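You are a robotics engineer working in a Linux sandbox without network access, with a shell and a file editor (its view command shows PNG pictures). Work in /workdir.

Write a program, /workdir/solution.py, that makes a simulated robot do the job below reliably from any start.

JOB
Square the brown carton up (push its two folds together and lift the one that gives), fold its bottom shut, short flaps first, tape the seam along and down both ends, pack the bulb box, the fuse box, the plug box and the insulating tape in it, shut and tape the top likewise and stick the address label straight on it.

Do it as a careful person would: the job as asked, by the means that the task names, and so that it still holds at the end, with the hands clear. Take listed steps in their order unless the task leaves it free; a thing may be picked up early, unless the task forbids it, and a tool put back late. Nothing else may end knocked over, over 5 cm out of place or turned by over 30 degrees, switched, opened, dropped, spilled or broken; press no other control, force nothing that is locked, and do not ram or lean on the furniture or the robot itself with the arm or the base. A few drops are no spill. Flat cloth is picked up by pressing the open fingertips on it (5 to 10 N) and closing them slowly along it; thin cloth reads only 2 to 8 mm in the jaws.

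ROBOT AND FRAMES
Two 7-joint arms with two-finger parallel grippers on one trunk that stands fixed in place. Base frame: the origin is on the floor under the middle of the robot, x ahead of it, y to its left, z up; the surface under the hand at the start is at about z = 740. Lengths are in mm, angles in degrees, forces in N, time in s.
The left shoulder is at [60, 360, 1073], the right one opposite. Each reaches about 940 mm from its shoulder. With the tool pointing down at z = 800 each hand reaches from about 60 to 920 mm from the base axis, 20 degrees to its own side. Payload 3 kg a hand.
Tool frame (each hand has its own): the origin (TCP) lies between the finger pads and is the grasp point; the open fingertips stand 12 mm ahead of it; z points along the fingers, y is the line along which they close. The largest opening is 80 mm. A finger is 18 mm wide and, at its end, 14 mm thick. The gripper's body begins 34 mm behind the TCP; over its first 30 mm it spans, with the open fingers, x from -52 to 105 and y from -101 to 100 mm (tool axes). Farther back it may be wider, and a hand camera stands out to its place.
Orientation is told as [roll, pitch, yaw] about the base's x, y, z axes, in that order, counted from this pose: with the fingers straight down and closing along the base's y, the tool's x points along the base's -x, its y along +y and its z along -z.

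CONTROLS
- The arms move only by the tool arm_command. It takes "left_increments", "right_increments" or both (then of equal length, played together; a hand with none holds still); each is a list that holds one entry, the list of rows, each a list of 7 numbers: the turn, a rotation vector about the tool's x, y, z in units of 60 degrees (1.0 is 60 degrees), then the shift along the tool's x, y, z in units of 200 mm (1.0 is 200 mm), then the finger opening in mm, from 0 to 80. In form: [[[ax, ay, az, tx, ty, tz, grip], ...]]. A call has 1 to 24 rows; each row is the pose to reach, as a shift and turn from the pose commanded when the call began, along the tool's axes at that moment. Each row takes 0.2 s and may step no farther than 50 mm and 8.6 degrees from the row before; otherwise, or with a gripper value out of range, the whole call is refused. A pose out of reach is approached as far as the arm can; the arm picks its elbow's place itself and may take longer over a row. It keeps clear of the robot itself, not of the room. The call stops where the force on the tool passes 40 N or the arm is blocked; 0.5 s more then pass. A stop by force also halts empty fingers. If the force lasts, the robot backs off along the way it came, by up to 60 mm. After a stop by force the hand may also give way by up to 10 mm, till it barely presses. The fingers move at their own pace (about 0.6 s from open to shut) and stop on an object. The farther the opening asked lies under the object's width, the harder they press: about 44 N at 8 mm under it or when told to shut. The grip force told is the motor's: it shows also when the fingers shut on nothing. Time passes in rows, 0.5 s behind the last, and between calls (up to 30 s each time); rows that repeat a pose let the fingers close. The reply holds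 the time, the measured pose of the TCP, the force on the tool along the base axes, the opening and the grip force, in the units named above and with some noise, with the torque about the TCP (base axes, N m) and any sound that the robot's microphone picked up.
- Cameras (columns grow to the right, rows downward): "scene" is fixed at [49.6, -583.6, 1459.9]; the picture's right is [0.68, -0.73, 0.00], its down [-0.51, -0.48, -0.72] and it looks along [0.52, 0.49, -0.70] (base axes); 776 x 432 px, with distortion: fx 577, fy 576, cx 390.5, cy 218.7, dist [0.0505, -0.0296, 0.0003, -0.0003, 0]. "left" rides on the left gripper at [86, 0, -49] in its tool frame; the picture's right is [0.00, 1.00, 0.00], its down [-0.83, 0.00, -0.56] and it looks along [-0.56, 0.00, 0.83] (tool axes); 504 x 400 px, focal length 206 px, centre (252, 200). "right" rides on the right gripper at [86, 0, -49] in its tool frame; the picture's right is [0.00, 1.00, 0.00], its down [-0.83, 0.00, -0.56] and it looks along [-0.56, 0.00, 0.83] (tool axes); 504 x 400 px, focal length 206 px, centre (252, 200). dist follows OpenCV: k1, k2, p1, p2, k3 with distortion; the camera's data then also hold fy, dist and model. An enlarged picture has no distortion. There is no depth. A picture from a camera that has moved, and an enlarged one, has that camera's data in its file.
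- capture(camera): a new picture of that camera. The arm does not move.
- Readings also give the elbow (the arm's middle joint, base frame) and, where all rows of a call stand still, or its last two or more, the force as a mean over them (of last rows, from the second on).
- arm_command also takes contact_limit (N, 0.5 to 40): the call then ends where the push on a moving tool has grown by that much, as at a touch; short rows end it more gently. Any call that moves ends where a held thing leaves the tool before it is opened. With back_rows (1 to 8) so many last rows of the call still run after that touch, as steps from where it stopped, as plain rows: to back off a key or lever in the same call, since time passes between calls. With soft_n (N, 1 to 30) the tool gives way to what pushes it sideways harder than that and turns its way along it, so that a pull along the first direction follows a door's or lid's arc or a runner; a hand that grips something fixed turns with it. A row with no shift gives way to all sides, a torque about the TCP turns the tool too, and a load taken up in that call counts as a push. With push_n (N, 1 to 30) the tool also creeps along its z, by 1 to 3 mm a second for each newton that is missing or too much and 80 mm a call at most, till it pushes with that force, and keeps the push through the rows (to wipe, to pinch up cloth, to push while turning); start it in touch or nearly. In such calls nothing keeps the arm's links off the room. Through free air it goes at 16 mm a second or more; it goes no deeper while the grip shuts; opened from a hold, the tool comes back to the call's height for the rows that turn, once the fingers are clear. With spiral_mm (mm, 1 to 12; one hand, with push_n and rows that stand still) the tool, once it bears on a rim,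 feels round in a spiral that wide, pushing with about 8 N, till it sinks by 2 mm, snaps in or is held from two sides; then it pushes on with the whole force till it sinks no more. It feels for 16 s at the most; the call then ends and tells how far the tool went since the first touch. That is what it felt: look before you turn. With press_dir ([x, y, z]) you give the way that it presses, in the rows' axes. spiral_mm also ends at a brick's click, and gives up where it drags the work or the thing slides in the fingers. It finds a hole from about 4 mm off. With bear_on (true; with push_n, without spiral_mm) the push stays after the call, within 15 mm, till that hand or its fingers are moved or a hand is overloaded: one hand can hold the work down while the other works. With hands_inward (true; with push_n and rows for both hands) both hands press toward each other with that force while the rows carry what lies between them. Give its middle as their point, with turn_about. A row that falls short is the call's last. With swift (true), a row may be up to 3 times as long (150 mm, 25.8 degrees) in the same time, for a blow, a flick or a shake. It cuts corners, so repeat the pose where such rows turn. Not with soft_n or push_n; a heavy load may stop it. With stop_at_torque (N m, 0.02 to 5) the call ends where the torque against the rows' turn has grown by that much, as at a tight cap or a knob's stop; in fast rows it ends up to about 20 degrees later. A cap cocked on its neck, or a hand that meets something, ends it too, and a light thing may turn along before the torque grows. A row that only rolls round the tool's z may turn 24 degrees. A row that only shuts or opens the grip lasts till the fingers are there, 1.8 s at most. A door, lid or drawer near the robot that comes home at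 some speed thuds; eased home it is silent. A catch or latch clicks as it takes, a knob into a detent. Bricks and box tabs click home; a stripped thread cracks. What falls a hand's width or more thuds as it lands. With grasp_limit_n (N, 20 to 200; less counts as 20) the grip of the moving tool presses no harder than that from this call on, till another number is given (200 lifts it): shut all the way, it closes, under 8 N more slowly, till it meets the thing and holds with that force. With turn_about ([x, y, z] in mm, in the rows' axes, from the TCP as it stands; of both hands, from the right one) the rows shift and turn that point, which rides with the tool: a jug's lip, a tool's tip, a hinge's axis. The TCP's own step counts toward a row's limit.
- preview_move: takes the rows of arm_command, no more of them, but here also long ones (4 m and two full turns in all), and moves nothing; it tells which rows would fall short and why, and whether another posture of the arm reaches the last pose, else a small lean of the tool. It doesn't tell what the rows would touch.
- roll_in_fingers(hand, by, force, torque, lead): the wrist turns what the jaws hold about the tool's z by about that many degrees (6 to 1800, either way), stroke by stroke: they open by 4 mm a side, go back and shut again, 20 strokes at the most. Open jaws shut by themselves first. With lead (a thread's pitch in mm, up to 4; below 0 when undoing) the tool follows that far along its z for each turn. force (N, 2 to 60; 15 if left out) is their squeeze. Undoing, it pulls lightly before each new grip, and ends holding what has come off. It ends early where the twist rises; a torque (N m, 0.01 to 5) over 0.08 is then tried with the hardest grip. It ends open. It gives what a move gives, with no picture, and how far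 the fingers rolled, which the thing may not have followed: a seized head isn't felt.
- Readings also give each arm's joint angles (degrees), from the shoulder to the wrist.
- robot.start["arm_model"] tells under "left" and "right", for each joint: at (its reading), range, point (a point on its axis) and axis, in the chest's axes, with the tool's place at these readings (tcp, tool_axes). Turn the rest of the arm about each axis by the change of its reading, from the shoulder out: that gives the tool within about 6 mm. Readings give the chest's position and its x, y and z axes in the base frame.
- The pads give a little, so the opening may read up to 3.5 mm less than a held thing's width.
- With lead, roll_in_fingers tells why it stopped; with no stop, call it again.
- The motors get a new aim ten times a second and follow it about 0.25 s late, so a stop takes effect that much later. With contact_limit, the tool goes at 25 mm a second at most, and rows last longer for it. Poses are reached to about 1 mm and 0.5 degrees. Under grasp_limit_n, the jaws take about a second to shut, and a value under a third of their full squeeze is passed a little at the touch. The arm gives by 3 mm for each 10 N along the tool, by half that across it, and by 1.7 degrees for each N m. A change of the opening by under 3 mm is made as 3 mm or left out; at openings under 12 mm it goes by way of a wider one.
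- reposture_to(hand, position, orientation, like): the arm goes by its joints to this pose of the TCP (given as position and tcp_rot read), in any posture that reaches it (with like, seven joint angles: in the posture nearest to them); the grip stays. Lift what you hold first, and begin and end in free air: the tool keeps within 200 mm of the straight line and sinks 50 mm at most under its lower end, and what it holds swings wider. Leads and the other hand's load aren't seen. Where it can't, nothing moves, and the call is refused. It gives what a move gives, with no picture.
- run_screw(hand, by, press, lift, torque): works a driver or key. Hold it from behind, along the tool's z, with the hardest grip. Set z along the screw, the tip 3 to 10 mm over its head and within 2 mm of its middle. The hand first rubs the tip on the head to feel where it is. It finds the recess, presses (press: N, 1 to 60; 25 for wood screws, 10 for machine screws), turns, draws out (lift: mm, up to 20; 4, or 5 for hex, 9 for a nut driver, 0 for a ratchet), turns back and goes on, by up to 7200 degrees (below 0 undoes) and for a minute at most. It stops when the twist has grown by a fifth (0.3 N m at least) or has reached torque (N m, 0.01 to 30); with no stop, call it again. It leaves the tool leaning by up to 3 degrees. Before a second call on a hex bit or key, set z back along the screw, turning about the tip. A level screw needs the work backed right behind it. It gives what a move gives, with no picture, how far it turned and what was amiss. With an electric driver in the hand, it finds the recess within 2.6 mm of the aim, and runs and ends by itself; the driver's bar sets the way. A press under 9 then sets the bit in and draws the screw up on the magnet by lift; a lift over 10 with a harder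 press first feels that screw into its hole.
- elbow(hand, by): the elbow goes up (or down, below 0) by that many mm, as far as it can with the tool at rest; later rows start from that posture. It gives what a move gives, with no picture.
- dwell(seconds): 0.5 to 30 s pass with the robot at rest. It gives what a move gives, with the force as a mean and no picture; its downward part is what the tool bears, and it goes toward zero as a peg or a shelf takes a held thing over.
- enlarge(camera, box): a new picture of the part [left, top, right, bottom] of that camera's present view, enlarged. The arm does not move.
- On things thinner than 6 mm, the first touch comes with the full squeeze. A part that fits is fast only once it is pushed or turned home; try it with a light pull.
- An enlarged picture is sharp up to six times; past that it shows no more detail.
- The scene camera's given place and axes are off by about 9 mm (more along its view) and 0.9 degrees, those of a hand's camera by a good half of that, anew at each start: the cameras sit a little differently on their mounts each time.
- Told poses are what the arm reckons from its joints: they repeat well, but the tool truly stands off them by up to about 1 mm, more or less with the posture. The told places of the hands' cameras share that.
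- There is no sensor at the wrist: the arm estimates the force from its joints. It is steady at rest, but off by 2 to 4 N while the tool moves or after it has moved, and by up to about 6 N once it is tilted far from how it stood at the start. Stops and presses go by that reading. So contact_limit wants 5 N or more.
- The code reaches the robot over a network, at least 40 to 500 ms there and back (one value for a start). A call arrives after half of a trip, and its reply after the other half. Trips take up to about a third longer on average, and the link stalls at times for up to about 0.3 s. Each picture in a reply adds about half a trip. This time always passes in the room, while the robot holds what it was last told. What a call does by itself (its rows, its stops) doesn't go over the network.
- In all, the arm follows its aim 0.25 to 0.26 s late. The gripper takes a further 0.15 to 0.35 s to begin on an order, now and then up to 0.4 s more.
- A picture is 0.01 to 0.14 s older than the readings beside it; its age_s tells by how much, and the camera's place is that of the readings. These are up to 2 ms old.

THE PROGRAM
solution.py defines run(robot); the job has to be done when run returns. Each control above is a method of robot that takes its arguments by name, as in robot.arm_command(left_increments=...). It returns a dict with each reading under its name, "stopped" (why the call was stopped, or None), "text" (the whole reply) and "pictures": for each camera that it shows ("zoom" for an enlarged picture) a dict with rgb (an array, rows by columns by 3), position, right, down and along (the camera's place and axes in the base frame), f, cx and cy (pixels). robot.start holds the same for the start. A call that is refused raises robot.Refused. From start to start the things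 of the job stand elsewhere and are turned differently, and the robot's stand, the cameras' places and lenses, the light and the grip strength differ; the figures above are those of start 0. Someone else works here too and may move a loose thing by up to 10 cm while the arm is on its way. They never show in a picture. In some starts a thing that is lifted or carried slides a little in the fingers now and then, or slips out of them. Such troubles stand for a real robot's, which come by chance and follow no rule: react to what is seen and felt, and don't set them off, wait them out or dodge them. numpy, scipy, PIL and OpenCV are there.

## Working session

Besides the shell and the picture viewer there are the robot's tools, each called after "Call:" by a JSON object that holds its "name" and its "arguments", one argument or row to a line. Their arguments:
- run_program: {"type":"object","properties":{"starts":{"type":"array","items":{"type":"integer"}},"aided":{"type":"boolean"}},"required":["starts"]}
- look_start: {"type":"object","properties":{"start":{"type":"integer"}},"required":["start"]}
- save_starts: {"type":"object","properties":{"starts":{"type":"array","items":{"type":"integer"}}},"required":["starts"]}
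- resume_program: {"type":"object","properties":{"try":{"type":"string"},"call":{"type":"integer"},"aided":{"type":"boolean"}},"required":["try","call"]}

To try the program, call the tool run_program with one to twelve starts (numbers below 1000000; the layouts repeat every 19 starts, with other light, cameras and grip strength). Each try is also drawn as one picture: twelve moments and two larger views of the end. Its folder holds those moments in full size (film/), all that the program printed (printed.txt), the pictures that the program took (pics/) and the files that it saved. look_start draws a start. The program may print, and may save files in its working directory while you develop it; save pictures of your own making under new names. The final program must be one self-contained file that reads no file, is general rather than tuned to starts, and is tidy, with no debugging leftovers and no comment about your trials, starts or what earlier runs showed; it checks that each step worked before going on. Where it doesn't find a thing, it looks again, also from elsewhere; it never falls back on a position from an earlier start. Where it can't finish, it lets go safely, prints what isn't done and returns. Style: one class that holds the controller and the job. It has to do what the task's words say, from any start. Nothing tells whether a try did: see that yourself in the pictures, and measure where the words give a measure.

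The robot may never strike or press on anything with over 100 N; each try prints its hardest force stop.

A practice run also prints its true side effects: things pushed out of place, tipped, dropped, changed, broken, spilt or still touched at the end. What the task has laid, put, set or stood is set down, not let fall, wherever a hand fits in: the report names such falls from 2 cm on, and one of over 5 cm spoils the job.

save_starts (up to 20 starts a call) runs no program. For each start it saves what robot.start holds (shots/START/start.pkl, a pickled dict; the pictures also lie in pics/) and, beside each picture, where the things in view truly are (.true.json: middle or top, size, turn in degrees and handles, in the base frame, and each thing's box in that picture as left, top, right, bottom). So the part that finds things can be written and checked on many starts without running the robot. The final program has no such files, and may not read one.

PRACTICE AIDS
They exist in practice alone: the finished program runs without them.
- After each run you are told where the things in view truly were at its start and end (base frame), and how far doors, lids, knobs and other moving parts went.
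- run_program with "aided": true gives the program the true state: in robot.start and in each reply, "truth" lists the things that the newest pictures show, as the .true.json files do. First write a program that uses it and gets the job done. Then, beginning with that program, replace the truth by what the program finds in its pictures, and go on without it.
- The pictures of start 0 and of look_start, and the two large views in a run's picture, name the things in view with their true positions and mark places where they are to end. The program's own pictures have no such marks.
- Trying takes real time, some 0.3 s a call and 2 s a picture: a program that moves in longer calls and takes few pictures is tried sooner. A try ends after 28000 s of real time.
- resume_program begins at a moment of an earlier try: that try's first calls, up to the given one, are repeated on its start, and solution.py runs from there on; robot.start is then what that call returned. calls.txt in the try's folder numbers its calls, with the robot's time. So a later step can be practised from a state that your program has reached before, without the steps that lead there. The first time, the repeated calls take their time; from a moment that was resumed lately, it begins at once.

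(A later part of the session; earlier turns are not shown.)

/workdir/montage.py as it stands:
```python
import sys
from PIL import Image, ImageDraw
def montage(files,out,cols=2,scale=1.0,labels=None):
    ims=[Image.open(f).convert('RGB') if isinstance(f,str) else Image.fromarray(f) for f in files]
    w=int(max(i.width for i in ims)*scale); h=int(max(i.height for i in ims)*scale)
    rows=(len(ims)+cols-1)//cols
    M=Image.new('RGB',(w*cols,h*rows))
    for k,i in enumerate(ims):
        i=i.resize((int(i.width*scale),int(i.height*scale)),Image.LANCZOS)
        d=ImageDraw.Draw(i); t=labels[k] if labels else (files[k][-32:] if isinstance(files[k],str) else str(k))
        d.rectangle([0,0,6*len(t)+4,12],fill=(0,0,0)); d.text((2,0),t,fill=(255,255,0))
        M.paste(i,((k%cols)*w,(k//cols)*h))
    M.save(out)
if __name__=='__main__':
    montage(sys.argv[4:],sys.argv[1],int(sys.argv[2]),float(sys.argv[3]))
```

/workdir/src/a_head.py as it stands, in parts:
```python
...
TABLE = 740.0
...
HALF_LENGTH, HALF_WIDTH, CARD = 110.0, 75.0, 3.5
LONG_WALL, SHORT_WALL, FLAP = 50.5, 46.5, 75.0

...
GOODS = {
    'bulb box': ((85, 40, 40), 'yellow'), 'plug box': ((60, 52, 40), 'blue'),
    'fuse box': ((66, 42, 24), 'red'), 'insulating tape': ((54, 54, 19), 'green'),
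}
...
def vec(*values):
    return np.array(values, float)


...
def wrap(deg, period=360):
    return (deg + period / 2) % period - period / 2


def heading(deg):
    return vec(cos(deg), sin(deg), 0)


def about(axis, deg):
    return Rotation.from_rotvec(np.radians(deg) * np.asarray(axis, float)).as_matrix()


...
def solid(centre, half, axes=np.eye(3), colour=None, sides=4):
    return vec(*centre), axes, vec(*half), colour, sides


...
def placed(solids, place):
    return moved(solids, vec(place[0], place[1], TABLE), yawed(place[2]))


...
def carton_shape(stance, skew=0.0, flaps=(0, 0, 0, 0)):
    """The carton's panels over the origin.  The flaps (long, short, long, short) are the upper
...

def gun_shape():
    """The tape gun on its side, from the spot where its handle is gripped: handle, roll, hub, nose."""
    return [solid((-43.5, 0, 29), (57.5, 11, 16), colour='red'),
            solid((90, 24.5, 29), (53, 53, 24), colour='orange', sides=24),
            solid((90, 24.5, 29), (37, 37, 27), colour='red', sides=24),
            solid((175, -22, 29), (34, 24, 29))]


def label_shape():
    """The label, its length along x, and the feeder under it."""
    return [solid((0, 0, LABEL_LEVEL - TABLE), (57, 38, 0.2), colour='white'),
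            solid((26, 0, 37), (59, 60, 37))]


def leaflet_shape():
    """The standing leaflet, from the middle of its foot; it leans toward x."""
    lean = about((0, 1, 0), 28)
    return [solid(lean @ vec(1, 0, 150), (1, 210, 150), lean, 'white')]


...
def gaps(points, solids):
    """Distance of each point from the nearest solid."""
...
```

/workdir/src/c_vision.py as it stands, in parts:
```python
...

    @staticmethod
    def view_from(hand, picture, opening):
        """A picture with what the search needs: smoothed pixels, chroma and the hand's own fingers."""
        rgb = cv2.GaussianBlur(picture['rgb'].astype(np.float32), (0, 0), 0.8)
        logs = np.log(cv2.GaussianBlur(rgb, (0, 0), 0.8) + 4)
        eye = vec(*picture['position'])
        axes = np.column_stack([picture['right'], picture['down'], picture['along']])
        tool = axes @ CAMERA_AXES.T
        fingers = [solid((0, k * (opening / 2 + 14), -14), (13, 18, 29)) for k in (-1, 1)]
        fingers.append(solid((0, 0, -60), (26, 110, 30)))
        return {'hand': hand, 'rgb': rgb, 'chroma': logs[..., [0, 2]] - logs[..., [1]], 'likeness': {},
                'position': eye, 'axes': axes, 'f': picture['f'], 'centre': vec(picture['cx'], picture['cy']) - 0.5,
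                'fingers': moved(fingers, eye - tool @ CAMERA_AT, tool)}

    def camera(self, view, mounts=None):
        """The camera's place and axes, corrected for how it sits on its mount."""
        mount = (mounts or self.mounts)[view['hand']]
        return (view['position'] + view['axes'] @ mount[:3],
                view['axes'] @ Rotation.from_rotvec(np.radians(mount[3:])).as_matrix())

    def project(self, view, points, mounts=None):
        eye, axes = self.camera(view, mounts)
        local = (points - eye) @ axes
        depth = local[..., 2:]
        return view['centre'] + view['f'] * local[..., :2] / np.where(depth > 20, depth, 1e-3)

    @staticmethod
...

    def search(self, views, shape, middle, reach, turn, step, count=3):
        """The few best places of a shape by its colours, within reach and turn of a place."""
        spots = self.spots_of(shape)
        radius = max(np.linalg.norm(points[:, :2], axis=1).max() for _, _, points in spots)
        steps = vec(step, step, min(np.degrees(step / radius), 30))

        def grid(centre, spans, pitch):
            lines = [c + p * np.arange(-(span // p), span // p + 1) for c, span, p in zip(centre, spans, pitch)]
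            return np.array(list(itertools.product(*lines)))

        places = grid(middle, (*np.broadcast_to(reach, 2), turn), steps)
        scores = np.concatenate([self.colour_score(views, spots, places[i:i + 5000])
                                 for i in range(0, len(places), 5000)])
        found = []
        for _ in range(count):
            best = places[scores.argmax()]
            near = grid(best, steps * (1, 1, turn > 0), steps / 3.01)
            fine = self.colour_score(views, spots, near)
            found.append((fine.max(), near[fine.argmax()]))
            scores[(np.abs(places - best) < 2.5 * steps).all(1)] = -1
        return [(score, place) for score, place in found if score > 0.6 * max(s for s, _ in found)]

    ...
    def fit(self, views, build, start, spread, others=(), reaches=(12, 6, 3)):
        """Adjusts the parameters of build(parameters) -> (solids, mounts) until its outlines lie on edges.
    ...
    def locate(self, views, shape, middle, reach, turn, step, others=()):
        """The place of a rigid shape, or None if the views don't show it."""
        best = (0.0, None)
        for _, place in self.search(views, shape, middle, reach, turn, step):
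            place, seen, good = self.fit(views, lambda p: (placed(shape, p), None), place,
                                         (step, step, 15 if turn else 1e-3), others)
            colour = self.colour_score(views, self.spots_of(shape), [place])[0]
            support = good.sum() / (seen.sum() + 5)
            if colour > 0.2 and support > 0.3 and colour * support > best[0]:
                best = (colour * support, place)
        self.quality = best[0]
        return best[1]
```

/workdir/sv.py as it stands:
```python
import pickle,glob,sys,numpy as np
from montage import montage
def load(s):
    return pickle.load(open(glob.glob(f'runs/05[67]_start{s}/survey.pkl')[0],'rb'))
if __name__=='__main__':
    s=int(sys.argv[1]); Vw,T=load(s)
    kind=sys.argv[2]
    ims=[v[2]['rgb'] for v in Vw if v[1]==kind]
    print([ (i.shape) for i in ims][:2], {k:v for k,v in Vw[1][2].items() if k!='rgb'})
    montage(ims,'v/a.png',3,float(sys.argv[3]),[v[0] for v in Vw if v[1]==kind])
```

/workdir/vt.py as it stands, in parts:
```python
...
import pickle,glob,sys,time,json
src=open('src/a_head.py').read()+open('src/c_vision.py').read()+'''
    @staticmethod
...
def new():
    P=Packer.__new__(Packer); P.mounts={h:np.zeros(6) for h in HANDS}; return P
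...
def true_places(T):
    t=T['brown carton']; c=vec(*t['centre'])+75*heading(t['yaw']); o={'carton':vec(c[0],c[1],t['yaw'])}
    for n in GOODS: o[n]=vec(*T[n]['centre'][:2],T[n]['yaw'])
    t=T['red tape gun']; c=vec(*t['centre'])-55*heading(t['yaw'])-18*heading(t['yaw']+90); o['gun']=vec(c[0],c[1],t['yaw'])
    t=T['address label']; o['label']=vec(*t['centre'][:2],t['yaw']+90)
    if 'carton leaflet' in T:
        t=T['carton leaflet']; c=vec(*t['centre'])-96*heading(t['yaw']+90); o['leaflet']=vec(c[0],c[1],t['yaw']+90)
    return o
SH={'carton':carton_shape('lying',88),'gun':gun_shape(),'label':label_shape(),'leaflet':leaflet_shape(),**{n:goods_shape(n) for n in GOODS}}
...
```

View /workdir/v/a.png

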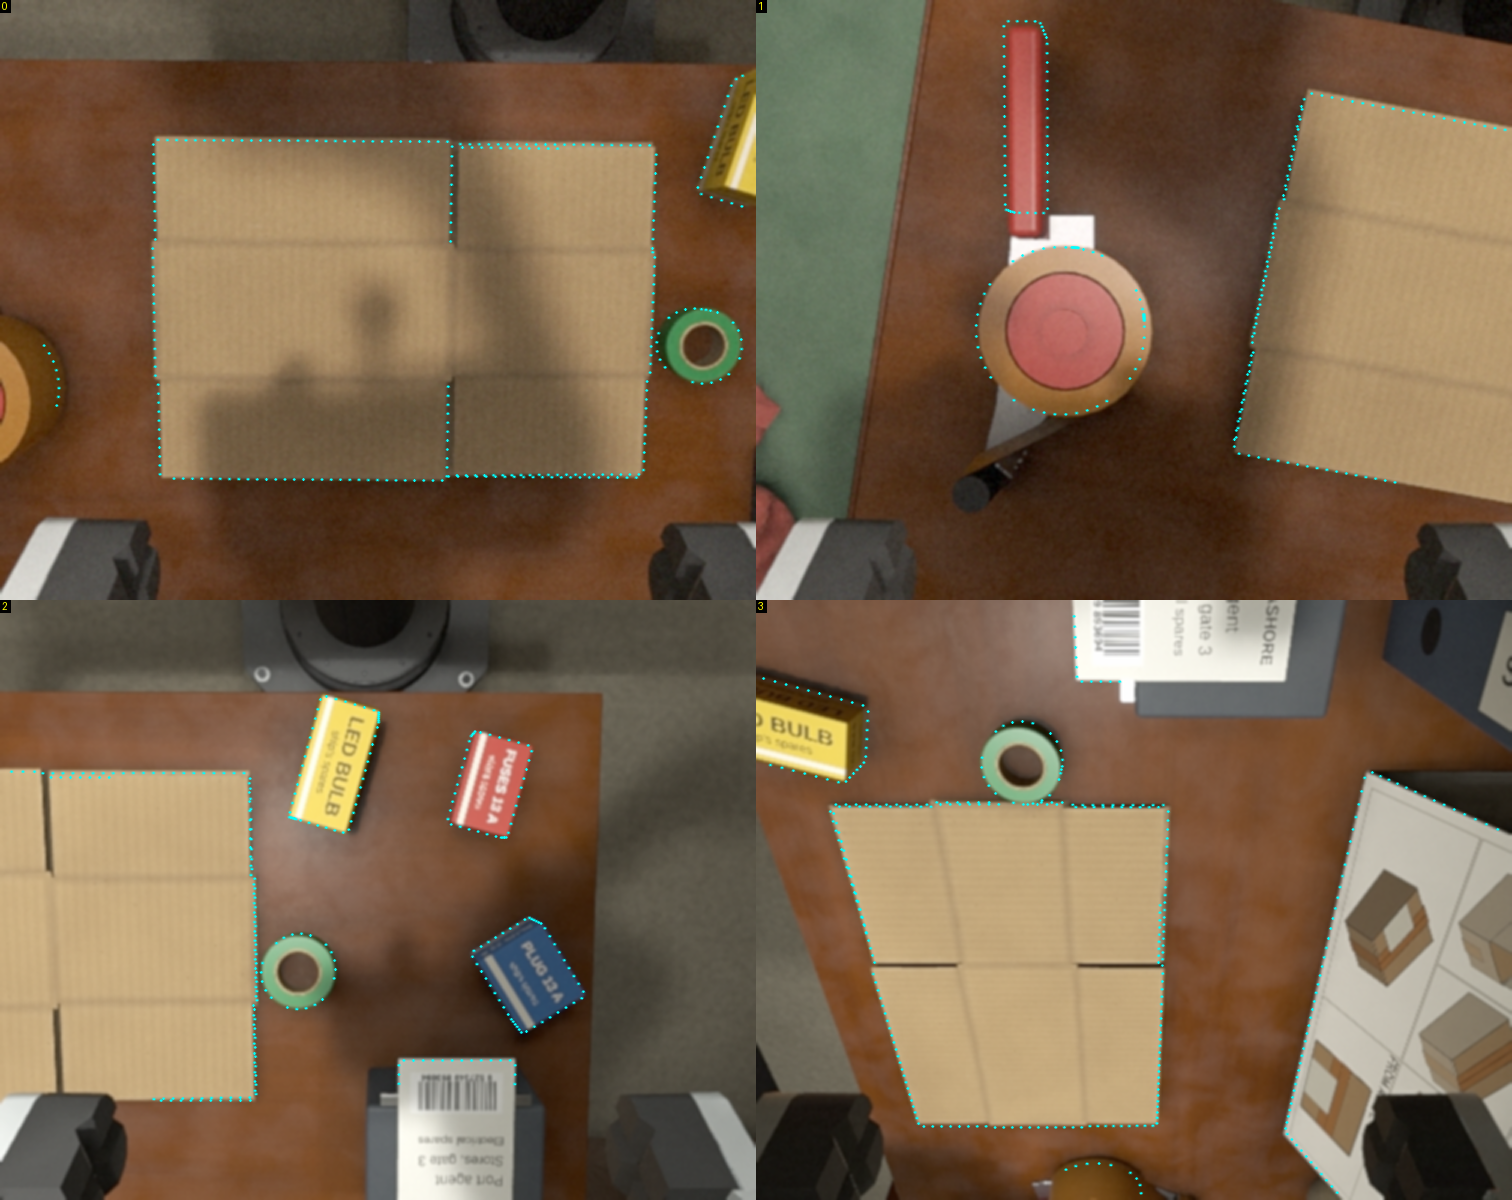

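```bash
cd /workdir && cat > t5.py <<'E'
from vt import *
import vt
out=[];M={}
for s in range(19):
    Vw,T=load(s); P=new(); tp=true_places(T)
    views=[P.view_from(h,p,80) for h,k,p,r in Vw]
    names=[n for n in tp if n not in('gun','leaflet')]
    def build(x): return sum([placed(SH[n],tp[n]) for n in names],[]),{'left':x[:6],'right':x[6:]}
    x,seen,good=P.fit(views,build,np.zeros(12),[3,3,3,.4,.4,.4]*2,placed(SH['gun'],tp['gun']),reaches=(12,8,5,3)); P.mounts=M[s]=build(x)[1]
    def gun(x): return placed([solid((x[0],x[1],x[2]),x[3:6],colour='red'),solid(x[6:9],(x[9],x[9],x[10]),colour='orange',sides=24)],tp['gun']),None
    g,seen,good=P.fit(views,gun,[-38,0,29,60,10,14,90,24.5,29,53,24],[5]*11,reaches=(10,6,3))
    def hub(x): return placed([solid((x[0],x[1],x[2]),(x[3],x[3],.2),colour='red',sides=24)],tp['gun']),None
    hb=P.fit(views,hub,[90,24.5,55,36],[5]*4,reaches=(8,5,3))[0]
    def car(x):
        vt.FLAP,vt.SHORT_WALL=x[0],x[1]; return placed(carton_shape('lying',88),tp['carton']),None
    c=P.fit(views,car,[75,46.5],[3,3],reaches=(5,3))[0]; vt.FLAP,vt.SHORT_WALL=75,46.5
    l=np.full(6,np.nan)
    if 'leaflet' in tp:
        def lf(x):
            lean=about((0,1,0),x[3]); return placed([solid(lean@vec(1,0,x[5])+vec(x[0],x[1],0),(1,x[4],x[5]),lean,'white')],tp['leaflet']+vec(0,0,x[2])),None
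        l=P.fit(views,lf,[0,0,0,28,210,150],[8,8,2,3,5,5])[0]
    out.append(np.r_[g,hb,c,l]); print(s,x,(good/(seen+1e-9)).round(2))
out=np.array(out); print(np.nanmedian(out,0)); print(np.nanstd(out,0)); pickle.dump(M,open('mounts19.pkl','wb'))
E
time python3 t5.py
```

```text
0 [-6.9 -1.8  5.  -0.1  0.2 -0.5  1.6 -3.1  0.3  0.3  0.5  0.5] [1.  0.9]
1 [ 0.6  0.1 -0.6 -0.2  0.2  0.1 -3.5 -4.7  0.5  0.2 -0.3 -0.3] [0.9 0.9]
2 [-0.1  3.1  0.3 -0.6  0.3  0.4 -4.   6.1  7.4  0.5 -0.5 -0.4] [0.9 0.9]
3 [-1.6 -0.1  0.8  0.4  0.1 -0.1  1.5 -1.4  2.7  0.1  0.2  0.2] [0.9 0.9]
4 [-0.2 -6.2 -9.6 -0.2  0.1  0.2 -3.5 -1.7  0.3  0.6  0.3 -0.4] [0.8 0.9]
5 [ 3.1 -4.3 -4.5 -0.9  0.2  0.3  3.4 -0.3 13.7  0.2  0.5  0.1] [0.9 0.9]
6 [-10.4  -4.2   5.9  -0.    0.3   0.5   2.   -3.7  -0.7  -0.2  -0.3   0.3] [0.8 0.9]
7 [-3.8 -3.9  6.4 -0.1  0.   0.2  3.5 -1.5 11.4 -0.6 -0.4  0.2] [0.8 0.8]
8 [ 3.7  2.2  2.6  0.2  0.2  0.1  4.8 -3.3  2.4 -0.1  0.4 -0.1] [0.9 0.9]
9 [-1.  -5.6  1.7  0.2  0.2  0.   6.9 -1.9  3.2 -0.2 -0.1  0. ] [0.9 0.9]
10 [-3.3 -1.  16.6 -0.3  0.4 -0.   1.4  4.1 -4.8 -0.3 -0.4 -0.3] [1.  0.9]
11 [ -1.6  -1.4 -10.4   0.2   0.5  -0.2   0.9   0.    7.5   0.4   0.2   1.1] [0.9 0.9]
12 [  2.3  -4.   10.7  -0.    0.6   0.    5.1 -10.8   7.9  -0.2  -0.3   0.1] [0.9 0.9]
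13 [ 2.   2.7 -3.6 -0.2  0.3  0.6 -3.6  2.7 -5.6 -0.  -0.3  0.1] [0.9 0.9]
14 [-5.2  3.6  7.3  0.2 -0.4 -0.1 -3.1  1.1  0.9 -0.  -0.2 -0.1] [0.8 0.9]
15 [ 1.5 -0.9  4.  -0.   0.3  0.2 -4.1 -1.9  6.9 -0.5 -0.2  0.4] [0.9 0.9]
16 [ 1.1 -3.4 -6.8 -0.1  0.5  0.1  1.5 -4.1  4.5  0.1  0.1  0.4] [0.9 0.9]
17 [-0.7  0.3 -4.7  0.1 -0.3  0.3 -5.7 -1.8  0.9 -0.2 -0.5  0.5] [0.9 0.9]
18 [-1.5 -2.   0.7 -0.4  0.7  0.1  0.9  1.4  2.4 -0.2 -0.3 -0.2] [0.8 0.9]
[-32.8   1.2  28.4  63.9   7.2  16.6  91.5  27.9  25.9  54.1  27.   90.9  27.7  52.1  37.9  75.7  48.1   1.   -0.2   0.   28.6 211.  151.6]
[1.5 2.3 3.6 1.  1.3 3.1 1.4 0.8 1.7 0.2 1.5 1.2 0.9 0.8 0.4 0.2 0.5 0.7 0.7 0.2 0.3 0.4 0.2]
real	0m23.875s
user	0m23.672s
sys	0m0.369s
```

```bash
cd /workdir && python3 - <<'E'
s=open('src/a_head.py').read()
a=s.index('def gun_shape'); b=s.index('def label_shape')
s=s[:a]+'''def gun_shape():
    """The tape gun on its side, from the spot where its handle is gripped: handle, roll, hub, nose."""
    return [solid((-33, 0, 29), (64, 8, 16), colour='red'),
            solid((91, 27, 26), (54, 54, 26), colour='orange', sides=24),
            solid((91, 27, 52.3), (38, 38, 0.2), colour='red', sides=24),
            solid((175, -22, 29), (34, 24, 29))]


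'''+s[b:]
s=s.replace("lean = about((0, 1, 0), 28)","lean = about((0, 1, 0), 28.5)").replace("vec(1, 0, 150), (1, 210, 150)","vec(1, 0, 151), (1, 210.5, 151)")
s=s.replace("50.5, 46.5, 75.0","50.5, 47.5, 75.5")
open('src/a_head.py','w').write(s)
s=open('src/c_vision.py').read()
a=s.index("    @staticmethod\n    def spots_of"); b=s.index("    def search(")
s=s[:a]+'''    @staticmethod
    def spots_of(shape):
        """Points on a shape that show its colours and, for a plain shape, points around it that must not."""
        rng, spots = np.random.default_rng(0), []
        colours = sorted({s[3] for s in shape if s[3]})
        for colour in colours:
            parts = [s for s in shape if s[3] == colour]
            points = []
            for centre, axes, half, _, sides in parts:
                local = rng.uniform(-1, 1, (max(60 // len(parts), 10), 3))
                if half.min() > 5:
                    local[:, :2] *= 0.85 / np.linalg.norm(local[:, :2], np.inf if sides == 4 else 2, 1, True)
                    local[:, 2] = 1
                else:
                    local = np.sign(local) * np.abs(local) ** 0.4 * (0.93 if sides == 4 else 0.65)
                points.append(centre + local * half @ axes.T)
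            spots.append((colour, 1 / len(colours), np.vstack(points)))
        if len(shape) < 3:
            centre, axes, half, colour, sides = shape[0]
            ring = np.array([heading(turn) for turn in range(0, 360, 12)])
            ring /= np.linalg.norm(ring, np.inf if sides == 4 else 2, 1, True)
            order = [1, 2, 0] if half.argmin() == 0 else [0, 1, 2]
            spots.append((colour, -0.6, centre + ring * (half[order] + 14) @ axes[:, order].T))
        return spots

'''+s[b:]
s=s.replace("def search(self, views, shape, middle, reach, turn, step, count=3):","def search(self, views, shape, middle, reach, turn, step, others=(), count=3):")
s=s.replace("""        scores = np.concatenate(""","""        places = places[gaps(np.column_stack([places[:, :2], np.full(len(places), TABLE + 25)]), others) > 8]
        scores = np.concatenate(""")
s=s.replace("self.search(views, shape, middle, reach, turn, step):","self.search(views, shape, middle, reach, turn, step, others):")
open('src/c_vision.py','w').write(s)
E
cat > t6.py <<'E'
from vt import *
M=pickle.load(open('mounts19.pkl','rb'))
PER={'carton':180,'gun':360,'label':360,'leaflet':360,'insulating tape':1e-9}
def err(n,p,tp):
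    if n not in tp: return vec(0,0,0)
    if p is None: return vec(99,99,99)
    return np.r_[p[:2]-tp[n][:2],wrap(p[2]-tp[n][2],PER.get(n,180))]
sub=eval(sys.argv[1]); E=[]
for s in eval(sys.argv[2]):
    Vw,T=load(s); P=new(); tp=true_places(T); t=time.time()
    allv=[P.view_from(h,p,80) for h,k,p,r in Vw]; views=[allv[2*i+j] for i in sub for j in(0,1)]
    top=[allv[0],allv[8],allv[10]]
    pl={}; known=[]
    for n,mid,reach,turn,step,vs in [('leaflet',(780,-200,0),(250,300),25,25,[allv[0],allv[2],allv[14]]),('gun',(500,-350,0),(280,400),180,22,top),('carton',(500,-150,-90),(280,400),90,25,top),('label',(600,50,0),(300,400),90,16,top)]+[(n,(520,50,0),(320,430),0 if 'tape' in n else 90,13,top) for n in GOODS]:
        r=P.search(vs,SH[n],vec(*mid),reach,turn,step,known); pl[n]=max(r,key=lambda x:x[0])[1]
        if n!='carton': known+=placed(SH[n],pl[n])
        e=err(n,pl[n],tp)
        if np.abs(e).max()>15: print('  coarse',s,n,e,[round(x[0],2) for x in r])
    t1=time.time()-t; names=list(pl)
    def build(x): return sum([placed(SH[n],x[12+3*i:15+3*i]) for i,n in enumerate(names)],[]),{'left':x[:6],'right':x[6:12]}
    x,seen,good=P.fit(views,build,np.r_[np.zeros(12),np.concatenate([pl[n] for n in names])],[4,4,7,.4,.4,.4]*2+[15,15,8]*len(names),reaches=(16,12,8,5,3,3))
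    e=np.array([err(n,x[12+3*i:15+3*i],tp) for i,n in enumerate(names)]); E.append(e)
    print(s,'t %.0f %.0f'%(t1,time.time()-t),x[:12]-np.r_[M[s]['left'],M[s]['right']],'worst',names[np.abs(e).max(1).argmax()],e[np.abs(e).max(1).argmax()],'supp %.2f'%(good.sum()/seen.sum()))
E=np.array(E); print(names); print(E.mean(0).T); print(E.std(0).T)
E
python3 t6.py 'range(9)' 'range(0,10)' > /tmp/a.txt & python3 t6.py 'range(9)' 'range(10,19)' > /tmp/b.txt; wait; cat /tmp/a.txt /tmp/b.txt
```

```text
  coarse 0 leaflet [  4.  -36.3  -4.7] [np.float64(0.64), np.float64(0.62), np.float64(0.59)]
  coarse 0 plug box [  1.  -19.    3.2] [np.float64(0.59), np.float64(0.56), np.float64(0.52)]
0 t 2 7 [ 0.8 -1.3 -1.  -0.1 -0.1  0.1  1.1 -0.3 -1.  -0.  -0.2 -0. ] worst leaflet [  1.4 -39.8  -0.6] supp 0.82
  coarse 1 leaflet [ -4.3 -45.   -1.8] [np.float64(0.64), np.float64(0.55), np.float64(0.61)]
1 t 2 6 [ 1.   0.6 -1.   0.1 -0.1 -0.1  0.4  2.4  0.   0.2 -0.  -0. ] worst leaflet [  1.5 -69.1  -0.1] supp 0.86
  coarse 2 plug box [-5.3 -8.3 85.8] [np.float64(0.63), np.float64(0.66), np.float64(0.53)]
2 t 3 6 [ 0.3  2.3  0.2  0.3  0.1 -0.1 -1.9 -1.4  1.1 -0.2  0.3 -0. ] worst plug box [  3.    7.3 -87.5] supp 0.93
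  coarse 3 bulb box [-3.7  0.3 15.6] [np.float64(0.67), np.float64(0.6), np.float64(0.58)]
3 t 3 5 [ 1.4 -1.6 -0.9 -0.3 -0.1  0.   2.5 -1.2 -1.2 -0.2 -0.2  0.1] worst gun [ 1.4  2.6 -0.2] supp 0.88
  coarse 4 plug box [-6.6 -3.3 27.8] [np.float64(0.61), np.float64(0.61), np.float64(0.6)]
4 t 3 7 [ 0.5  1.3  0.1  0.1  0.   0.   2.9 -1.9 -1.  -0.3 -0.2  0.2] worst gun [ 1.6  3.9 -0.9] supp 0.91
  coarse 5 leaflet [-19.1 157.3   2.5] [np.float64(0.51), np.float64(0.53), np.float64(0.44)]
  coarse 5 bulb box [-4.3 -2.3 17.4] [np.float64(0.68), np.float64(0.68), np.float64(0.46)]
5 t 3 6 [-0.3 -0.4 -0.6  0.   0.  -0.2  0.2 -1.  -0.7 -0.1 -0.  -0. ] worst leaflet [ -7.4 159.   -0. ] supp 0.88
6 t 2 4 [ 2.2  1.9  1.5  0.2 -0.2  0.1  0.5  2.3  0.9  0.2 -0.1  0.2] worst gun [ 0.6  2.6 -0.3] supp 0.93
  coarse 7 leaflet [ -6.2 -52.    0.3] [np.float64(0.59), np.float64(0.53), np.float64(0.47)]
  coarse 7 plug box [-1.3  4.  83.8] [np.float64(0.75), np.float64(0.69), np.float64(0.67)]
7 t 3 5 [ 0.8  1.6  0.5  0.3 -0.  -0.2 -0.9  2.6  1.1  0.3  0.2 -0.1] worst plug box [  0.2   5.2 -84.7] supp 0.81
  coarse 8 leaflet [ -0.3 -44.3   0.8] [np.float64(0.71), np.float64(0.65), np.float64(0.6)]
  coarse 8 plug box [ -1.7 -18.   -2. ] [np.float64(0.72), np.float64(0.65), np.float64(0.62)]
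8 t 2 4 [-0.1  0.3  0.4  0.  -0.  -0.1  1.1  0.5 -0.6  0.  -0.2 -0.1] worst leaflet [ 1.8  0.3 -0.4] supp 0.92
  coarse 9 leaflet [ -1.  -41.   -1.5] [np.float64(0.65), np.float64(0.58), np.float64(0.58)]
9 t 2 4 [-0.8  0.6 -0.3  0.   0.1 -0.2 -2.   2.7  0.6  0.2  0.2 -0.1] worst leaflet [ 2.6 -9.6  0.2] supp 0.90
['leaflet', 'gun', 'carton', 'label', 'bulb box', 'plug box', 'fuse box', 'insulating tape']
[[ -0.1   0.5   0.2  -0.7  -0.1   0.3  -0.4  -0. ]
 [ -2.3   1.5   0.2   0.3   0.3   1.7  -0.1   0.4]
 [ -0.1  -0.3   0.1   0.3   0.1 -17.5   0.3  -0. ]]
[[ 3.1  0.8  0.5  0.7  0.9  1.1  1.   0.9]
 [59.8  1.4  0.7  0.6  0.6  2.4  0.8  0.6]
 [ 0.3  0.5  0.3  0.3  0.3 34.3  0.5  0. ]]
  coarse 10 plug box [ -5.4  -3.  -87.3] [np.float64(0.57), np.float64(0.55), np.float64(0.61)]
10 t 2 7 [ 1.3 -0.7 -0.5 -0.1 -0.1  0.1  1.8 -1.5 -1.2 -0.1 -0.2  0.1] worst plug box [ 5.9  1.5 89.1] supp 0.91
11 t 2 5 [-1.6 -0.2 -1.   0.   0.1  0.   0.2 -2.1 -1.  -0.1 -0.1 -0. ] worst carton [-1.4 -0.8  0.2] supp 0.92
  coarse 12 leaflet [  6.9 -51.    1.2] [np.float64(0.67), np.float64(0.6), np.float64(0.52)]
12 t 2 6 [-1.1  0.3  0.4  0.   0.1 -0.2 -0.3  4.1  0.7  0.3  0.  -0.2] worst leaflet [ -1.7 -47.6   0.1] supp 0.82
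  coarse 13 plug box [-7.4 -4.4 72.3] [np.float64(0.63), np.float64(0.65), np.float64(0.58)]
13 t 2 6 [-1.3 -3.4  0.1 -0.3  0.1  0.   1.6 -1.8 -1.2 -0.1 -0.2 -0. ] worst plug box [-0.9 -0.4 78.6] supp 0.93
  coarse 14 leaflet [ -4.3 -36.7  -1.8] [np.float64(0.55), np.float64(0.54), np.float64(0.46)]
14 t 3 5 [-0.  -1.6 -0.4 -0.2  0.1  0.1 -0.1 -0.2 -0.4  0.   0.   0.1] worst leaflet [  2.2 -54.4   0. ] supp 0.82
  coarse 15 leaflet [ -8.1 -40.    0.2] [np.float64(0.69), np.float64(0.68), np.float64(0.62)]
15 t 2 5 [-0.4  1.7 -0.1  0.1  0.1 -0.1  0.3  3.9  1.2  0.3  0.  -0. ] worst leaflet [  1.1 -32.6   0.1] supp 0.83
  coarse 16 plug box [ -4.7 -17.4   3.6] [np.float64(0.7), np.float64(0.63), np.float64(0.57)]
16 t 3 5 [-0.5 -0.6 -0.7 -0.1  0.  -0.1 -0.4  2.2  0.   0.3 -0.  -0.1] worst leaflet [ 1.7 -0.5  0.1] supp 0.93
  coarse 17 leaflet [ -4.3 -36.7   0. ] [np.float64(0.59), np.float64(0.53), np.float64(0.51)]
17 t 3 5 [-0.3  0.8 -0.3  0.1  0.1 -0.2 -1.2  4.   0.7  0.4  0.2 -0.1] worst leaflet [  1.2 -31.1   0.2] supp 0.85
  coarse 18 leaflet [ -7.7 -46.6   0.5] [np.float64(0.54), np.float64(0.45), np.float64(0.44)]
18 t 2 5 [ 1.8  2.7  0.5  0.3 -0.1 -0.   0.9  3.4  0.2  0.2  0.1 -0.1] worst leaflet [  5.1 -46.4   0.2] supp 0.84
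['leaflet', 'gun', 'carton', 'label', 'bulb box', 'plug box', 'fuse box', 'insulating tape']
[[  1.1   0.4  -0.    0.3  -0.2   0.4  -0.4  -0.1]
 [-23.7   1.6   0.1   0.3   0.    0.3  -0.2   0.1]
 [  0.1  -0.3   0.    0.3   0.   18.7   0.   -0. ]]
[[ 1.8  1.   0.8  3.4  0.7  2.   0.7  0.8]
 [22.   1.7  0.9  0.8  1.   0.9  0.8  0.9]
 [ 0.1  0.4  0.2  0.4  0.5 34.9  0.8  0. ]]
```

```bash
cd /workdir
ls runs | head -20 | tr '\n' ' '; for r in 011 012 013 014; do echo "=== $r"; sed -n '/^def run/,$p' runs/${r}_start15/solution.py | tail -22; head -3 runs/${r}_start15/calls.txt | cut -c1-100; done; grep '#' runs/014_start15/log.txt | cut -c1-220;  grep -A0 repost runs/054_start15/log.txt | sed 's/{.*}//' | cut -c1-200
```

```text
002_start5 003_start5 004_start5 005_start5 006_start18 007_start18 008_start18 009_start18 010_start18 011_start15 012_start15 013_start15 014_start15 015_start15 016_start15 017_start15 018_start15 019_start15 020_start15 021_start15 === 011
def run(robot):
    L=Logged(robot); s=Base(L)
    c,ex,ey=carton_frame(L)
    seq=open_up(s,c,ex)
    L.dwell(seconds=20)
    seq([(110,35,40,0,0,250),(100,28,38,0,0,250),(90,20,32,0,0,250),(80,10,27,0,0,250),(70,3,22,0,0,250),(60,1,22,0,0,250)])
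    s.go(step=5,left=(s.cmd['left'][0]-ex*25,),right=(s.cmd['right'][0]+ex*15,))
    s.go(step=25,left=(s.cmd['left'][0]-ex*50+UP*250,),right=(s.cmd['right'][0]+UP*100,))
    peek(s)
    for top in (140,155,170):
        c,ex,ey=carton_frame(L); th=L.truth['left wall']['now']
        def pos(th,d): 
            r=np.radians(th); return c+ex*(110+150*np.cos(r)-15)+UP*(3.2+150*np.sin(r)+3.5+12-d)
        s.go(step=20,right=(pos(th,-10),))
        s.go(step=3,right=(pos(th,1.2),),hold=2)
        A=list(np.arange(th,top,4))+[top]
        for i in range(0,len(A),6):
            s.go(step=12,right=[(pos(a,1.2),) for a in A[i:i+6]],hold=2)
        peek(s)
        s.go(step=12,right=[(pos(a,0),) for a in np.arange(top,100,-5)]+[(pos(100,-60),)])
        peek(s)
1 3.3 s arm_command
2 5.2 s arm_command
3 7.0 s arm_command
=== 012
def run(robot):
    L=Logged(robot); s=Base(L)
    c,ex,ey=carton_frame(L)
    seq=open_up(s,c,ex)
    down=[(110,35,40,0,0,250),(100,28,40,0,0,250),(90,20,40,0,0,250),(80,13,40,0,0,250),(55,10,40,0,0,250)]
    up=down[::-1]+[(120,40,40,0,1,250)]
    def rest():
        seq(down,15); peek(s); seq(up,15)
    rest(); rest()
    L.dwell(seconds=30);L.dwell(seconds=30)
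    rest()
    more=[(130,45,45,5,1,250),(140,50,50,12,1,250)]
    seq(more); peek(s); seq(more[:1]+up[-1:]); rest()
    seq(more); L.dwell(seconds=30); seq(more[:1]+up[-1:]); rest()
1 3.3 s arm_command
2 5.2 s arm_command
3 7.0 s arm_command
=== 013
def run(robot):
    L=Logged(robot); s=Base(L)
    c=V(427,-180,740); a=np.radians(-83); ex=V(np.cos(a),np.sin(a),0)
    def seq(rows,step=8):
        P=[fold_pose(c,ex,*x) for x in rows]
        s.go(step=step,turn=4,left=[p[0] for p in P],right=[p[1] for p in P],hold=0)
    seq([(120,40,40,0,1,230),(130,45,45,5,1,230),(140,50,50,12,1,230)]); peek(s)
    L.dwell(seconds=20)
    seq([(130,45,45,5,1,230),(120,40,40,0,1,230),(110,35,40,0,0,230),(100,28,40,0,0,230),(90,20,40,0,0,230)]); peek(s)
    seq([(80,13,40,0,0,230)]); peek(s)
    s.go(step=5,right=(s.cmd['right'][0]+ex*20+UP*30,));peek(s)
    s.go(step=5,left=(s.cmd['left'][0]-UP*10,))
    s.go(step=5,left=(s.cmd['left'][0]-ex*30,));peek(s)
    s.go(step=25,left=(s.cmd['left'][0]-ex*50+UP*250,),right=(s.cmd['right'][0]+UP*100,))
    L.dwell(seconds=20)
    peek(s)
1 3.3 s arm_command
2 5.2 s arm_command
3 7.0 s arm_command
=== 014
def run(robot):
    L=Logged(robot); s=Base(L)
    a=np.radians(-83); ex=V(np.cos(a),np.sin(a),0); ey=np.cross(UP,ex)
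    C=V(442,-303,825)+ex*14
    def both(C,half,tilt,beta=45): return dict(left=press_pose(C,ex,-1,half,beta,tilt),right=press_pose(C,ex,1,half,beta,tilt))
    def seq(rows,**k):
        P=[both(*r) for r in rows]; return s.go(left=[p['left'] for p in P],right=[p['right'] for p in P],**k)
    seq([(C+UP*170,140,-35)])
    seq([(C,130,-35)],step=25); peek(s)
    for h in (116,112,109,106):
        seq([(C,h,-35)],step=3,hold=3)
    peek(s)
    E=V(470,-270,740)
    seq([(C+UP*30,106,-35)],step=10); peek(s)
    seq([((C+E)/2*V(1,1,0)+UP*910,106,10)],step=20,turn=5); peek(s)
    seq([(E+UP*150-ey*10,106,55)],step=20,turn=5); peek(s)
    seq([(E+UP*124-ey*10,106,55)],step=5,hold=3); peek(s)
    seq([(E+UP*124-ey*10,135,55)],step=5,hold=3); peek(s)
    seq([(E+UP*300,160,0)]); peek(s)
1 3.3 s arm_command
2 5.2 s arm_command
3 7.0 s arm_command
#  {'backW': 99, 'rightW': 80, 'right top': 0, 'right bottom': 0, 'back top': 0, 'back bottom': 0, 'leftW': 80, 'left top': 0, 'left bottom': 0, 'front top': 0, 'front bottom': 0} {'centre': [442.0, -303.0, 742.0], 'yaw'
#  {'backW': 99, 'rightW': 80, 'right top': 0, 'right bottom': 0, 'back top': 0, 'back bottom': 0, 'leftW': 80, 'left top': 0, 'left bottom': 0, 'front top': 0, 'front bottom': 0} {'centre': [442.0, -303.0, 742.0], 'yaw'
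#  {'backW': 99, 'rightW': 80, 'right top': 0, 'right bottom': 0, 'back top': 0, 'back bottom': 0, 'leftW': 80, 'left top': 0, 'left bottom': 0, 'front top': 0, 'front bottom': 0} {'centre': [442.0, -303.0, 742.0], 'yaw'
#  {'backW': 89, 'rightW': 90, 'right top': 0, 'right bottom': 0, 'back top': 0, 'back bottom': 0, 'leftW': 90, 'left top': 0, 'left bottom': 0, 'front top': 0, 'front bottom': 0} {'centre': [441.0, -302.0, 742.0], 'yaw'
#  {'backW': 82, 'rightW': 97, 'right top': 2, 'right bottom': 0, 'back top': 1, 'back bottom': 0, 'leftW': 97, 'left top': 0, 'left bottom': 0, 'front top': 1, 'front bottom': 0} {'centre': [440.0, -302.0, 743.0], 'yaw'
#  {'backW': 80, 'rightW': 99, 'right top': 2, 'right bottom': 0, 'back top': 1, 'back bottom': 0, 'leftW': 99, 'left top': 0, 'left bottom': 0, 'front top': 1, 'front bottom': 0} {'centre': [442.0, -300.0, 742.0], 'yaw'
#  {'backW': 82, 'rightW': 97, 'right top': 1, 'right bottom': 0, 'back top': 1, 'back bottom': 0, 'leftW': 97, 'left top': -1, 'left bottom': 0, 'front top': 1, 'front bottom': 0} {'centre': [442.0, -299.0, 742.0], 'yaw
#  {'backW': 87, 'rightW': 92, 'right top': 1, 'right bottom': 0, 'back top': 1, 'back bottom': 0, 'leftW': 92, 'left top': -1, 'left bottom': 0, 'front top': 1, 'front bottom': 0} {'centre': [442.0, -299.0, 742.0], 'yaw
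1 repostu t899.2   |r [469.5 -600.4 1100.8] [14.7 23.8 29.6] F[-0.3 0.2 -3.1] T[-0.27 0.13 -0.06] w22.1 g33 q[-103 36 94 106 -35 106 -26] >>stops so far: 3, the hardest at 48 N
2 repostu t901.9   |r [469.5 -600.3 1100.8] [17.0 36.0 29.6] F[1.0 0.9 -3.2] T[-0.34 0.25 -0.17] w22.1 g33 q[-48 9 28 102 -19 106 -43] >>stops so far: 3, the hardest at 48 N
3 repostu t903.4   |r [469.8 -600.3 1100.4] [5.5 28.3 16.6] F[-0.1 -0.4 -4.0] T[-0.08 0.33 -0.12] w22.1 g33 q[-36 1 12 110 -14 93 -37] >>stops so far: 3, the hardest at 48 N
4 repostu t904.9   |r [470.1 -600.3 1100.3] [0.0 0.2 11.0] F[0.9 0.1 -3.4] T[-0.21 0.51 -0.03] w22.1 g34 q[-22 -13 -7 129 -2 64 -39] >>stops so far: 3, the hardest at 48 N
--
10 repostu t918.0   |l [414.8 46.4 1026.4] [19.9 -6.8 -30.7] F[0.0 1.0 0.8] T[-0.13 -0.09 0.07] w79.8 g0 q[2 -13 44 137 -14 51 25] >>stops so far: 3, the hardest at 48 N
11 repostu t919.5   |l [430.4 42.4 1002.3] [36.8 -10.5 -47.1] F[0.5 -0.3 1.1] T[0.06 0.02 0.23] w79.8 g0 q[0 -9 49 140 -44 46 37] >>stops so far: 3, the hardest at 48 N
12 repostu t921.0   |l [445.5 39.8 978.9] [48.7 -10.1 -67.5] F[0.5 -0.2 1.8] T[0.0 0.02 0.36] w79.8 g0 q[5 -4 42 143 -75 40 47] >>stops so far: 3, the hardest at 48 N
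13 repostu t922.6   |l [460.4 35.3 955.7] [53.6 -5.6 -89.3] F[1.7 0.0 3.2] T[0.15 0.06 0.34] w79.8 g0 q[2 0 40 144 -106 32 52] >>stops so far: 3, the hardest at 48 N
14 repostu t924.1   |l [476.0 32.6 932.1] [52.0 0.1 -110.8] F[0.7 -0.5 2.5] T[0.27 -0.01 0.25] w79.8 g0 q[0 6 37 139 -135 21 54] >>stops so far: 3, the hardest at 48 N
```

```bash
cd /workdir && for r in 011 012 013 014; do echo "== $r"; python3 - <<E
import re
for l in open('runs/${r}_start15/log.txt'):
    if l.startswith('#'): print('   ->',re.findall(r"(leftW|left wall)': (\S+)",l)[:1],re.findall(r"'centre.*",l)[0][:75] if 'centre' in l else '')
    elif 'dwell' in l[:12]: print(l[:22])
E
done; grep -v '^#' runs/013_start15/log.txt | grep -v captu | sed 's/T\[[^]]*\]//g; s/q\[[^]]*\]//g; s/w[0-9.]* g[0-9]*//g' | cut -c1-190; grep '#' runs/028_start15/log.txt runs/030_start15/log.txt | cut -c1-200 | head -8
```

```text
== 011
8 dwell t39.1 {'second
   -> [('leftW', '71,')] 'centre': [444.0, -321.0, 742.0], 'yaw': -83.0, 'tilt': 0}
   -> [('leftW', '39,')] 'centre': [426.0, -181.0, 742.0], 'yaw': -82.0, 'tilt': 0}
   -> [('leftW', '46,')] 'centre': [425.0, -181.0, 742.0], 'yaw': -82.0, 'tilt': 0}
   -> [('leftW', '46,')] 'centre': [425.0, -180.0, 742.0], 'yaw': -82.0, 'tilt': 0}
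   -> [('leftW', '46,')] 'centre': [425.0, -180.0, 742.0], 'yaw': -82.0, 'tilt': 0}
   -> [('leftW', '46,')] 'centre': [425.0, -180.0, 742.0], 'yaw': -82.0, 'tilt': 0}
   -> [('leftW', '46,')] 'centre': [425.0, -180.0, 742.0], 'yaw': -82.0, 'tilt': 0}
== 012
   -> [('leftW', '53,')] 'centre': [444.0, -321.0, 758.0], 'yaw': -83.0, 'tilt': 9}
   -> [('leftW', '54,')] 'centre': [444.0, -321.0, 742.0], 'yaw': -83.0, 'tilt': 0}
14 dwell t63.1 {'secon
15 dwell t93.8 {'secon
   -> [('leftW', '48,')] 'centre': [442.0, -303.0, 742.0], 'yaw': -83.0, 'tilt': 0}
   -> [('leftW', '48,')] 'centre': [442.0, -303.0, 742.0], 'yaw': -83.0, 'tilt': 0}
   -> [('leftW', '48,')] 'centre': [442.0, -303.0, 742.0], 'yaw': -83.0, 'tilt': 0}
26 dwell t143.8 {'seco
   -> [('leftW', '47,')] 'centre': [442.0, -303.0, 742.0], 'yaw': -83.0, 'tilt': 0}
== 013
   -> [('leftW', '135,')] 'centre': [447.0, -330.0, 825.0], 'yaw': -83.0, 'tilt': 50}
3 dwell t41.8 {'second
   -> [('leftW', '90,')] 'centre': [442.0, -306.0, 777.0], 'yaw': -83.0, 'tilt': 19}
   -> [('leftW', '81,')] 'centre': [442.0, -304.0, 764.0], 'yaw': -83.0, 'tilt': 11}
   -> [('leftW', '80,')] 'centre': [441.0, -301.0, 742.0], 'yaw': -83.0, 'tilt': 0}
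   -> [('leftW', '80,')] 'centre': [442.0, -303.0, 742.0], 'yaw': -83.0, 'tilt': 0}
14 dwell t76.7 {'secon
   -> [('leftW', '80,')] 'centre': [442.0, -303.0, 742.0], 'yaw': -83.0, 'tilt': 0}
== 014
   -> [('leftW', '80,')] 'centre': [442.0, -303.0, 742.0], 'yaw': -83.0, 'tilt': 0}
   -> [('leftW', '80,')] 'centre': [442.0, -303.0, 742.0], 'yaw': -83.0, 'tilt': 0}
   -> [('leftW', '80,')] 'centre': [442.0, -303.0, 742.0], 'yaw': -83.0, 'tilt': 0}
   -> [('leftW', '90,')] 'centre': [441.0, -302.0, 742.0], 'yaw': -83.0, 'tilt': 0}
   -> [('leftW', '97,')] 'centre': [440.0, -302.0, 743.0], 'yaw': -83.0, 'tilt': 1}
   -> [('leftW', '99,')] 'centre': [442.0, -300.0, 742.0], 'yaw': -84.0, 'tilt': 0}
   -> [('leftW', '97,')] 'centre': [442.0, -299.0, 742.0], 'yaw': -85.0, 'tilt': 0}
   -> [('leftW', '92,')] 'centre': [442.0, -299.0, 742.0], 'yaw': -85.0, 'tilt': 0}
1 arm_com t20.9   |l [437.0 -245.2 909.8] [0.1 -50.0 -83.0] F[-2.2 28.3 3.6]    |r [458.5 -428.0 897.9] [-0.4 -11.6 97.1] F[2.8 -26.6 -0.4]   
3 dwell t41.8 {'seconds': 20}  |l [437.4 -245.2 909.4] [0.1 -50.0 -83.0] F[-1.1 27.6 2.2]    |r [458.4 -427.9 897.1] [-0.4 -11.5 97.1] F[2.8 -27.0 -0.9]   
4 arm_com t45.8   |l [427.0 -188.4 817.1] [-0.1 -40.3 -82.9] F[1.4 1.2 1.4]    |r [462.5 -470.3 889.5] [0.0 0.1 97.3] F[0.8 -0.7 2.0]   
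6 arm_com t47.6   |l [426.5 -180.8 791.7] [-0.2 -40.3 -82.9] F[1.0 0.7 1.5]    |r [463.8 -477.6 886.7] [0.0 0.1 97.2] F[0.5 0.7 1.3]   
8 arm_com t50.0   |r [466.3 -497.7 916.5] [0.0 0.1 97.3] F[-0.7 -0.5 1.9]   
10 arm_com t51.3   |l [426.1 -181.7 781.4] [-0.1 -40.2 -82.9] F[0.6 1.1 0.7]   
11 arm_com t53.1   |l [423.3 -151.3 781.4] [-0.1 -40.3 -82.9] F[1.5 -0.3 -0.3]   
13 arm_com t56.1   |l [416.3 -101.1 1030.4] [-0.1 -40.1 -82.9] F[1.4 0.9 -0.9]    |r [466.3 -497.8 1017.1] [0.0 0.1 97.3] F[-0.5 -0.4 0.4]   
14 dwell t76.7 {'seconds': 20}  |l [416.2 -100.8 1031.5] [-0.1 -40.2 -82.9] F[0.8 0.7 -1.2]    |r [466.1 -497.8 1016.9] [0.0 0.1 97.2] F[-0.8 -0.2 0.4]   
runs/028_start15/log.txt:# roof drag bb0 bt1 bw87 ft5 lb0 lt-1 lw93 rb-0 rt2 rw93 ([443.0, -299.0, 746.0], -85.0, 5) [('bw', [456.0, -289.0, 899.0]), ('rw', [459.0, -405.0, 823.0])]
runs/028_start15/log.txt:# roof drag back bb0 bt1 bw87 ft1 lb0 lt-1 lw93 rb-0 rt2 rw93 ([443.0, -299.0, 742.0], -85.0, 0) [('bw', [442.0, -291.0, 895.0]), ('rw', [452.0, -406.0, 819.0])]
runs/028_start15/log.txt:# pad lift bb0 bt1 bw90 fb0 lb0 lt-1 lw90 rb-0 rt2 rw90 ([443.0, -299.0, 762.0], -85.0, 0) [('bw', [443.0, -296.0, 916.0]), ('rw', [453.0, -409.0, 840.0])]
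runs/028_start15/log.txt:#  bb0 bt1 bw90 fb0 lb0 lt-1 lw90 rb-0 rt2 rw90 ([443.0, -299.0, 762.0], -85.0, 0) [('bw', [443.0, -296.0, 916.0]), ('rw', [453.0, -409.0, 840.0])]
runs/030_start15/log.txt:# air bb0 bt1 bw91 fb0 ft1 lb0 lt-1 lw89 rb-0 rt2 rw89 ([341.0, -306.0, 868.0], -76.0, 87) [('bw', [491.0, -271.0, 877.0]), ('rw', [443.0, -397.0, 872.0])]
runs/030_start15/log.txt:# stood bb0 bt1 bw91 fb0 lb0 lt-1 lw89 rb-0 rt2 rw89 ([341.0, -305.0, 866.0], -76.0, 90) [('bw', [491.0, -271.0, 866.0]), ('rw', [443.0, -397.0, 866.0])]
runs/030_start15/log.txt:#  bb0 bw91 fb0 lb0 lt-1 lw89 rb-0 rt2 rw89 ([341.0, -305.0, 866.0], -76.0, 90) [('bw', [491.0, -271.0, 866.0]), ('rw', [443.0, -397.0, 866.0])]
runs/030_start15/log.txt:# at 90 bb0 bw90 fb0 lb89 lt-1 lw90 rb90 rt1 rw90 ([341.0, -306.0, 866.0], -76.0, 90) [('bw', [491.0, -270.0, 866.0]), ('rw', [443.0, -397.0, 866.0])]
```

```bash
cd /workdir && python3 - <<'E'
from montage import montage
from PIL import Image
import numpy as np,pickle
ims=[]
for s in (15,12,3,7):
    st=pickle.load(open(f'shots/{s}/start.pkl','rb'))
    for c in ('scene','left'):
        im=(255*(st['pictures'][c]['rgb']/255)**.55).astype('uint8'); ims.append(im)
montage(ims,'v/a.png',4,.55)
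import json
X=json.load(open('truth19.json'))
for s in X:
    for n in('cabin door lever','red t-shirt'):
        if n in X[s] and s in('15','12','1','0'): print(s,X[s][n])
E
```

```text
(no output)
```

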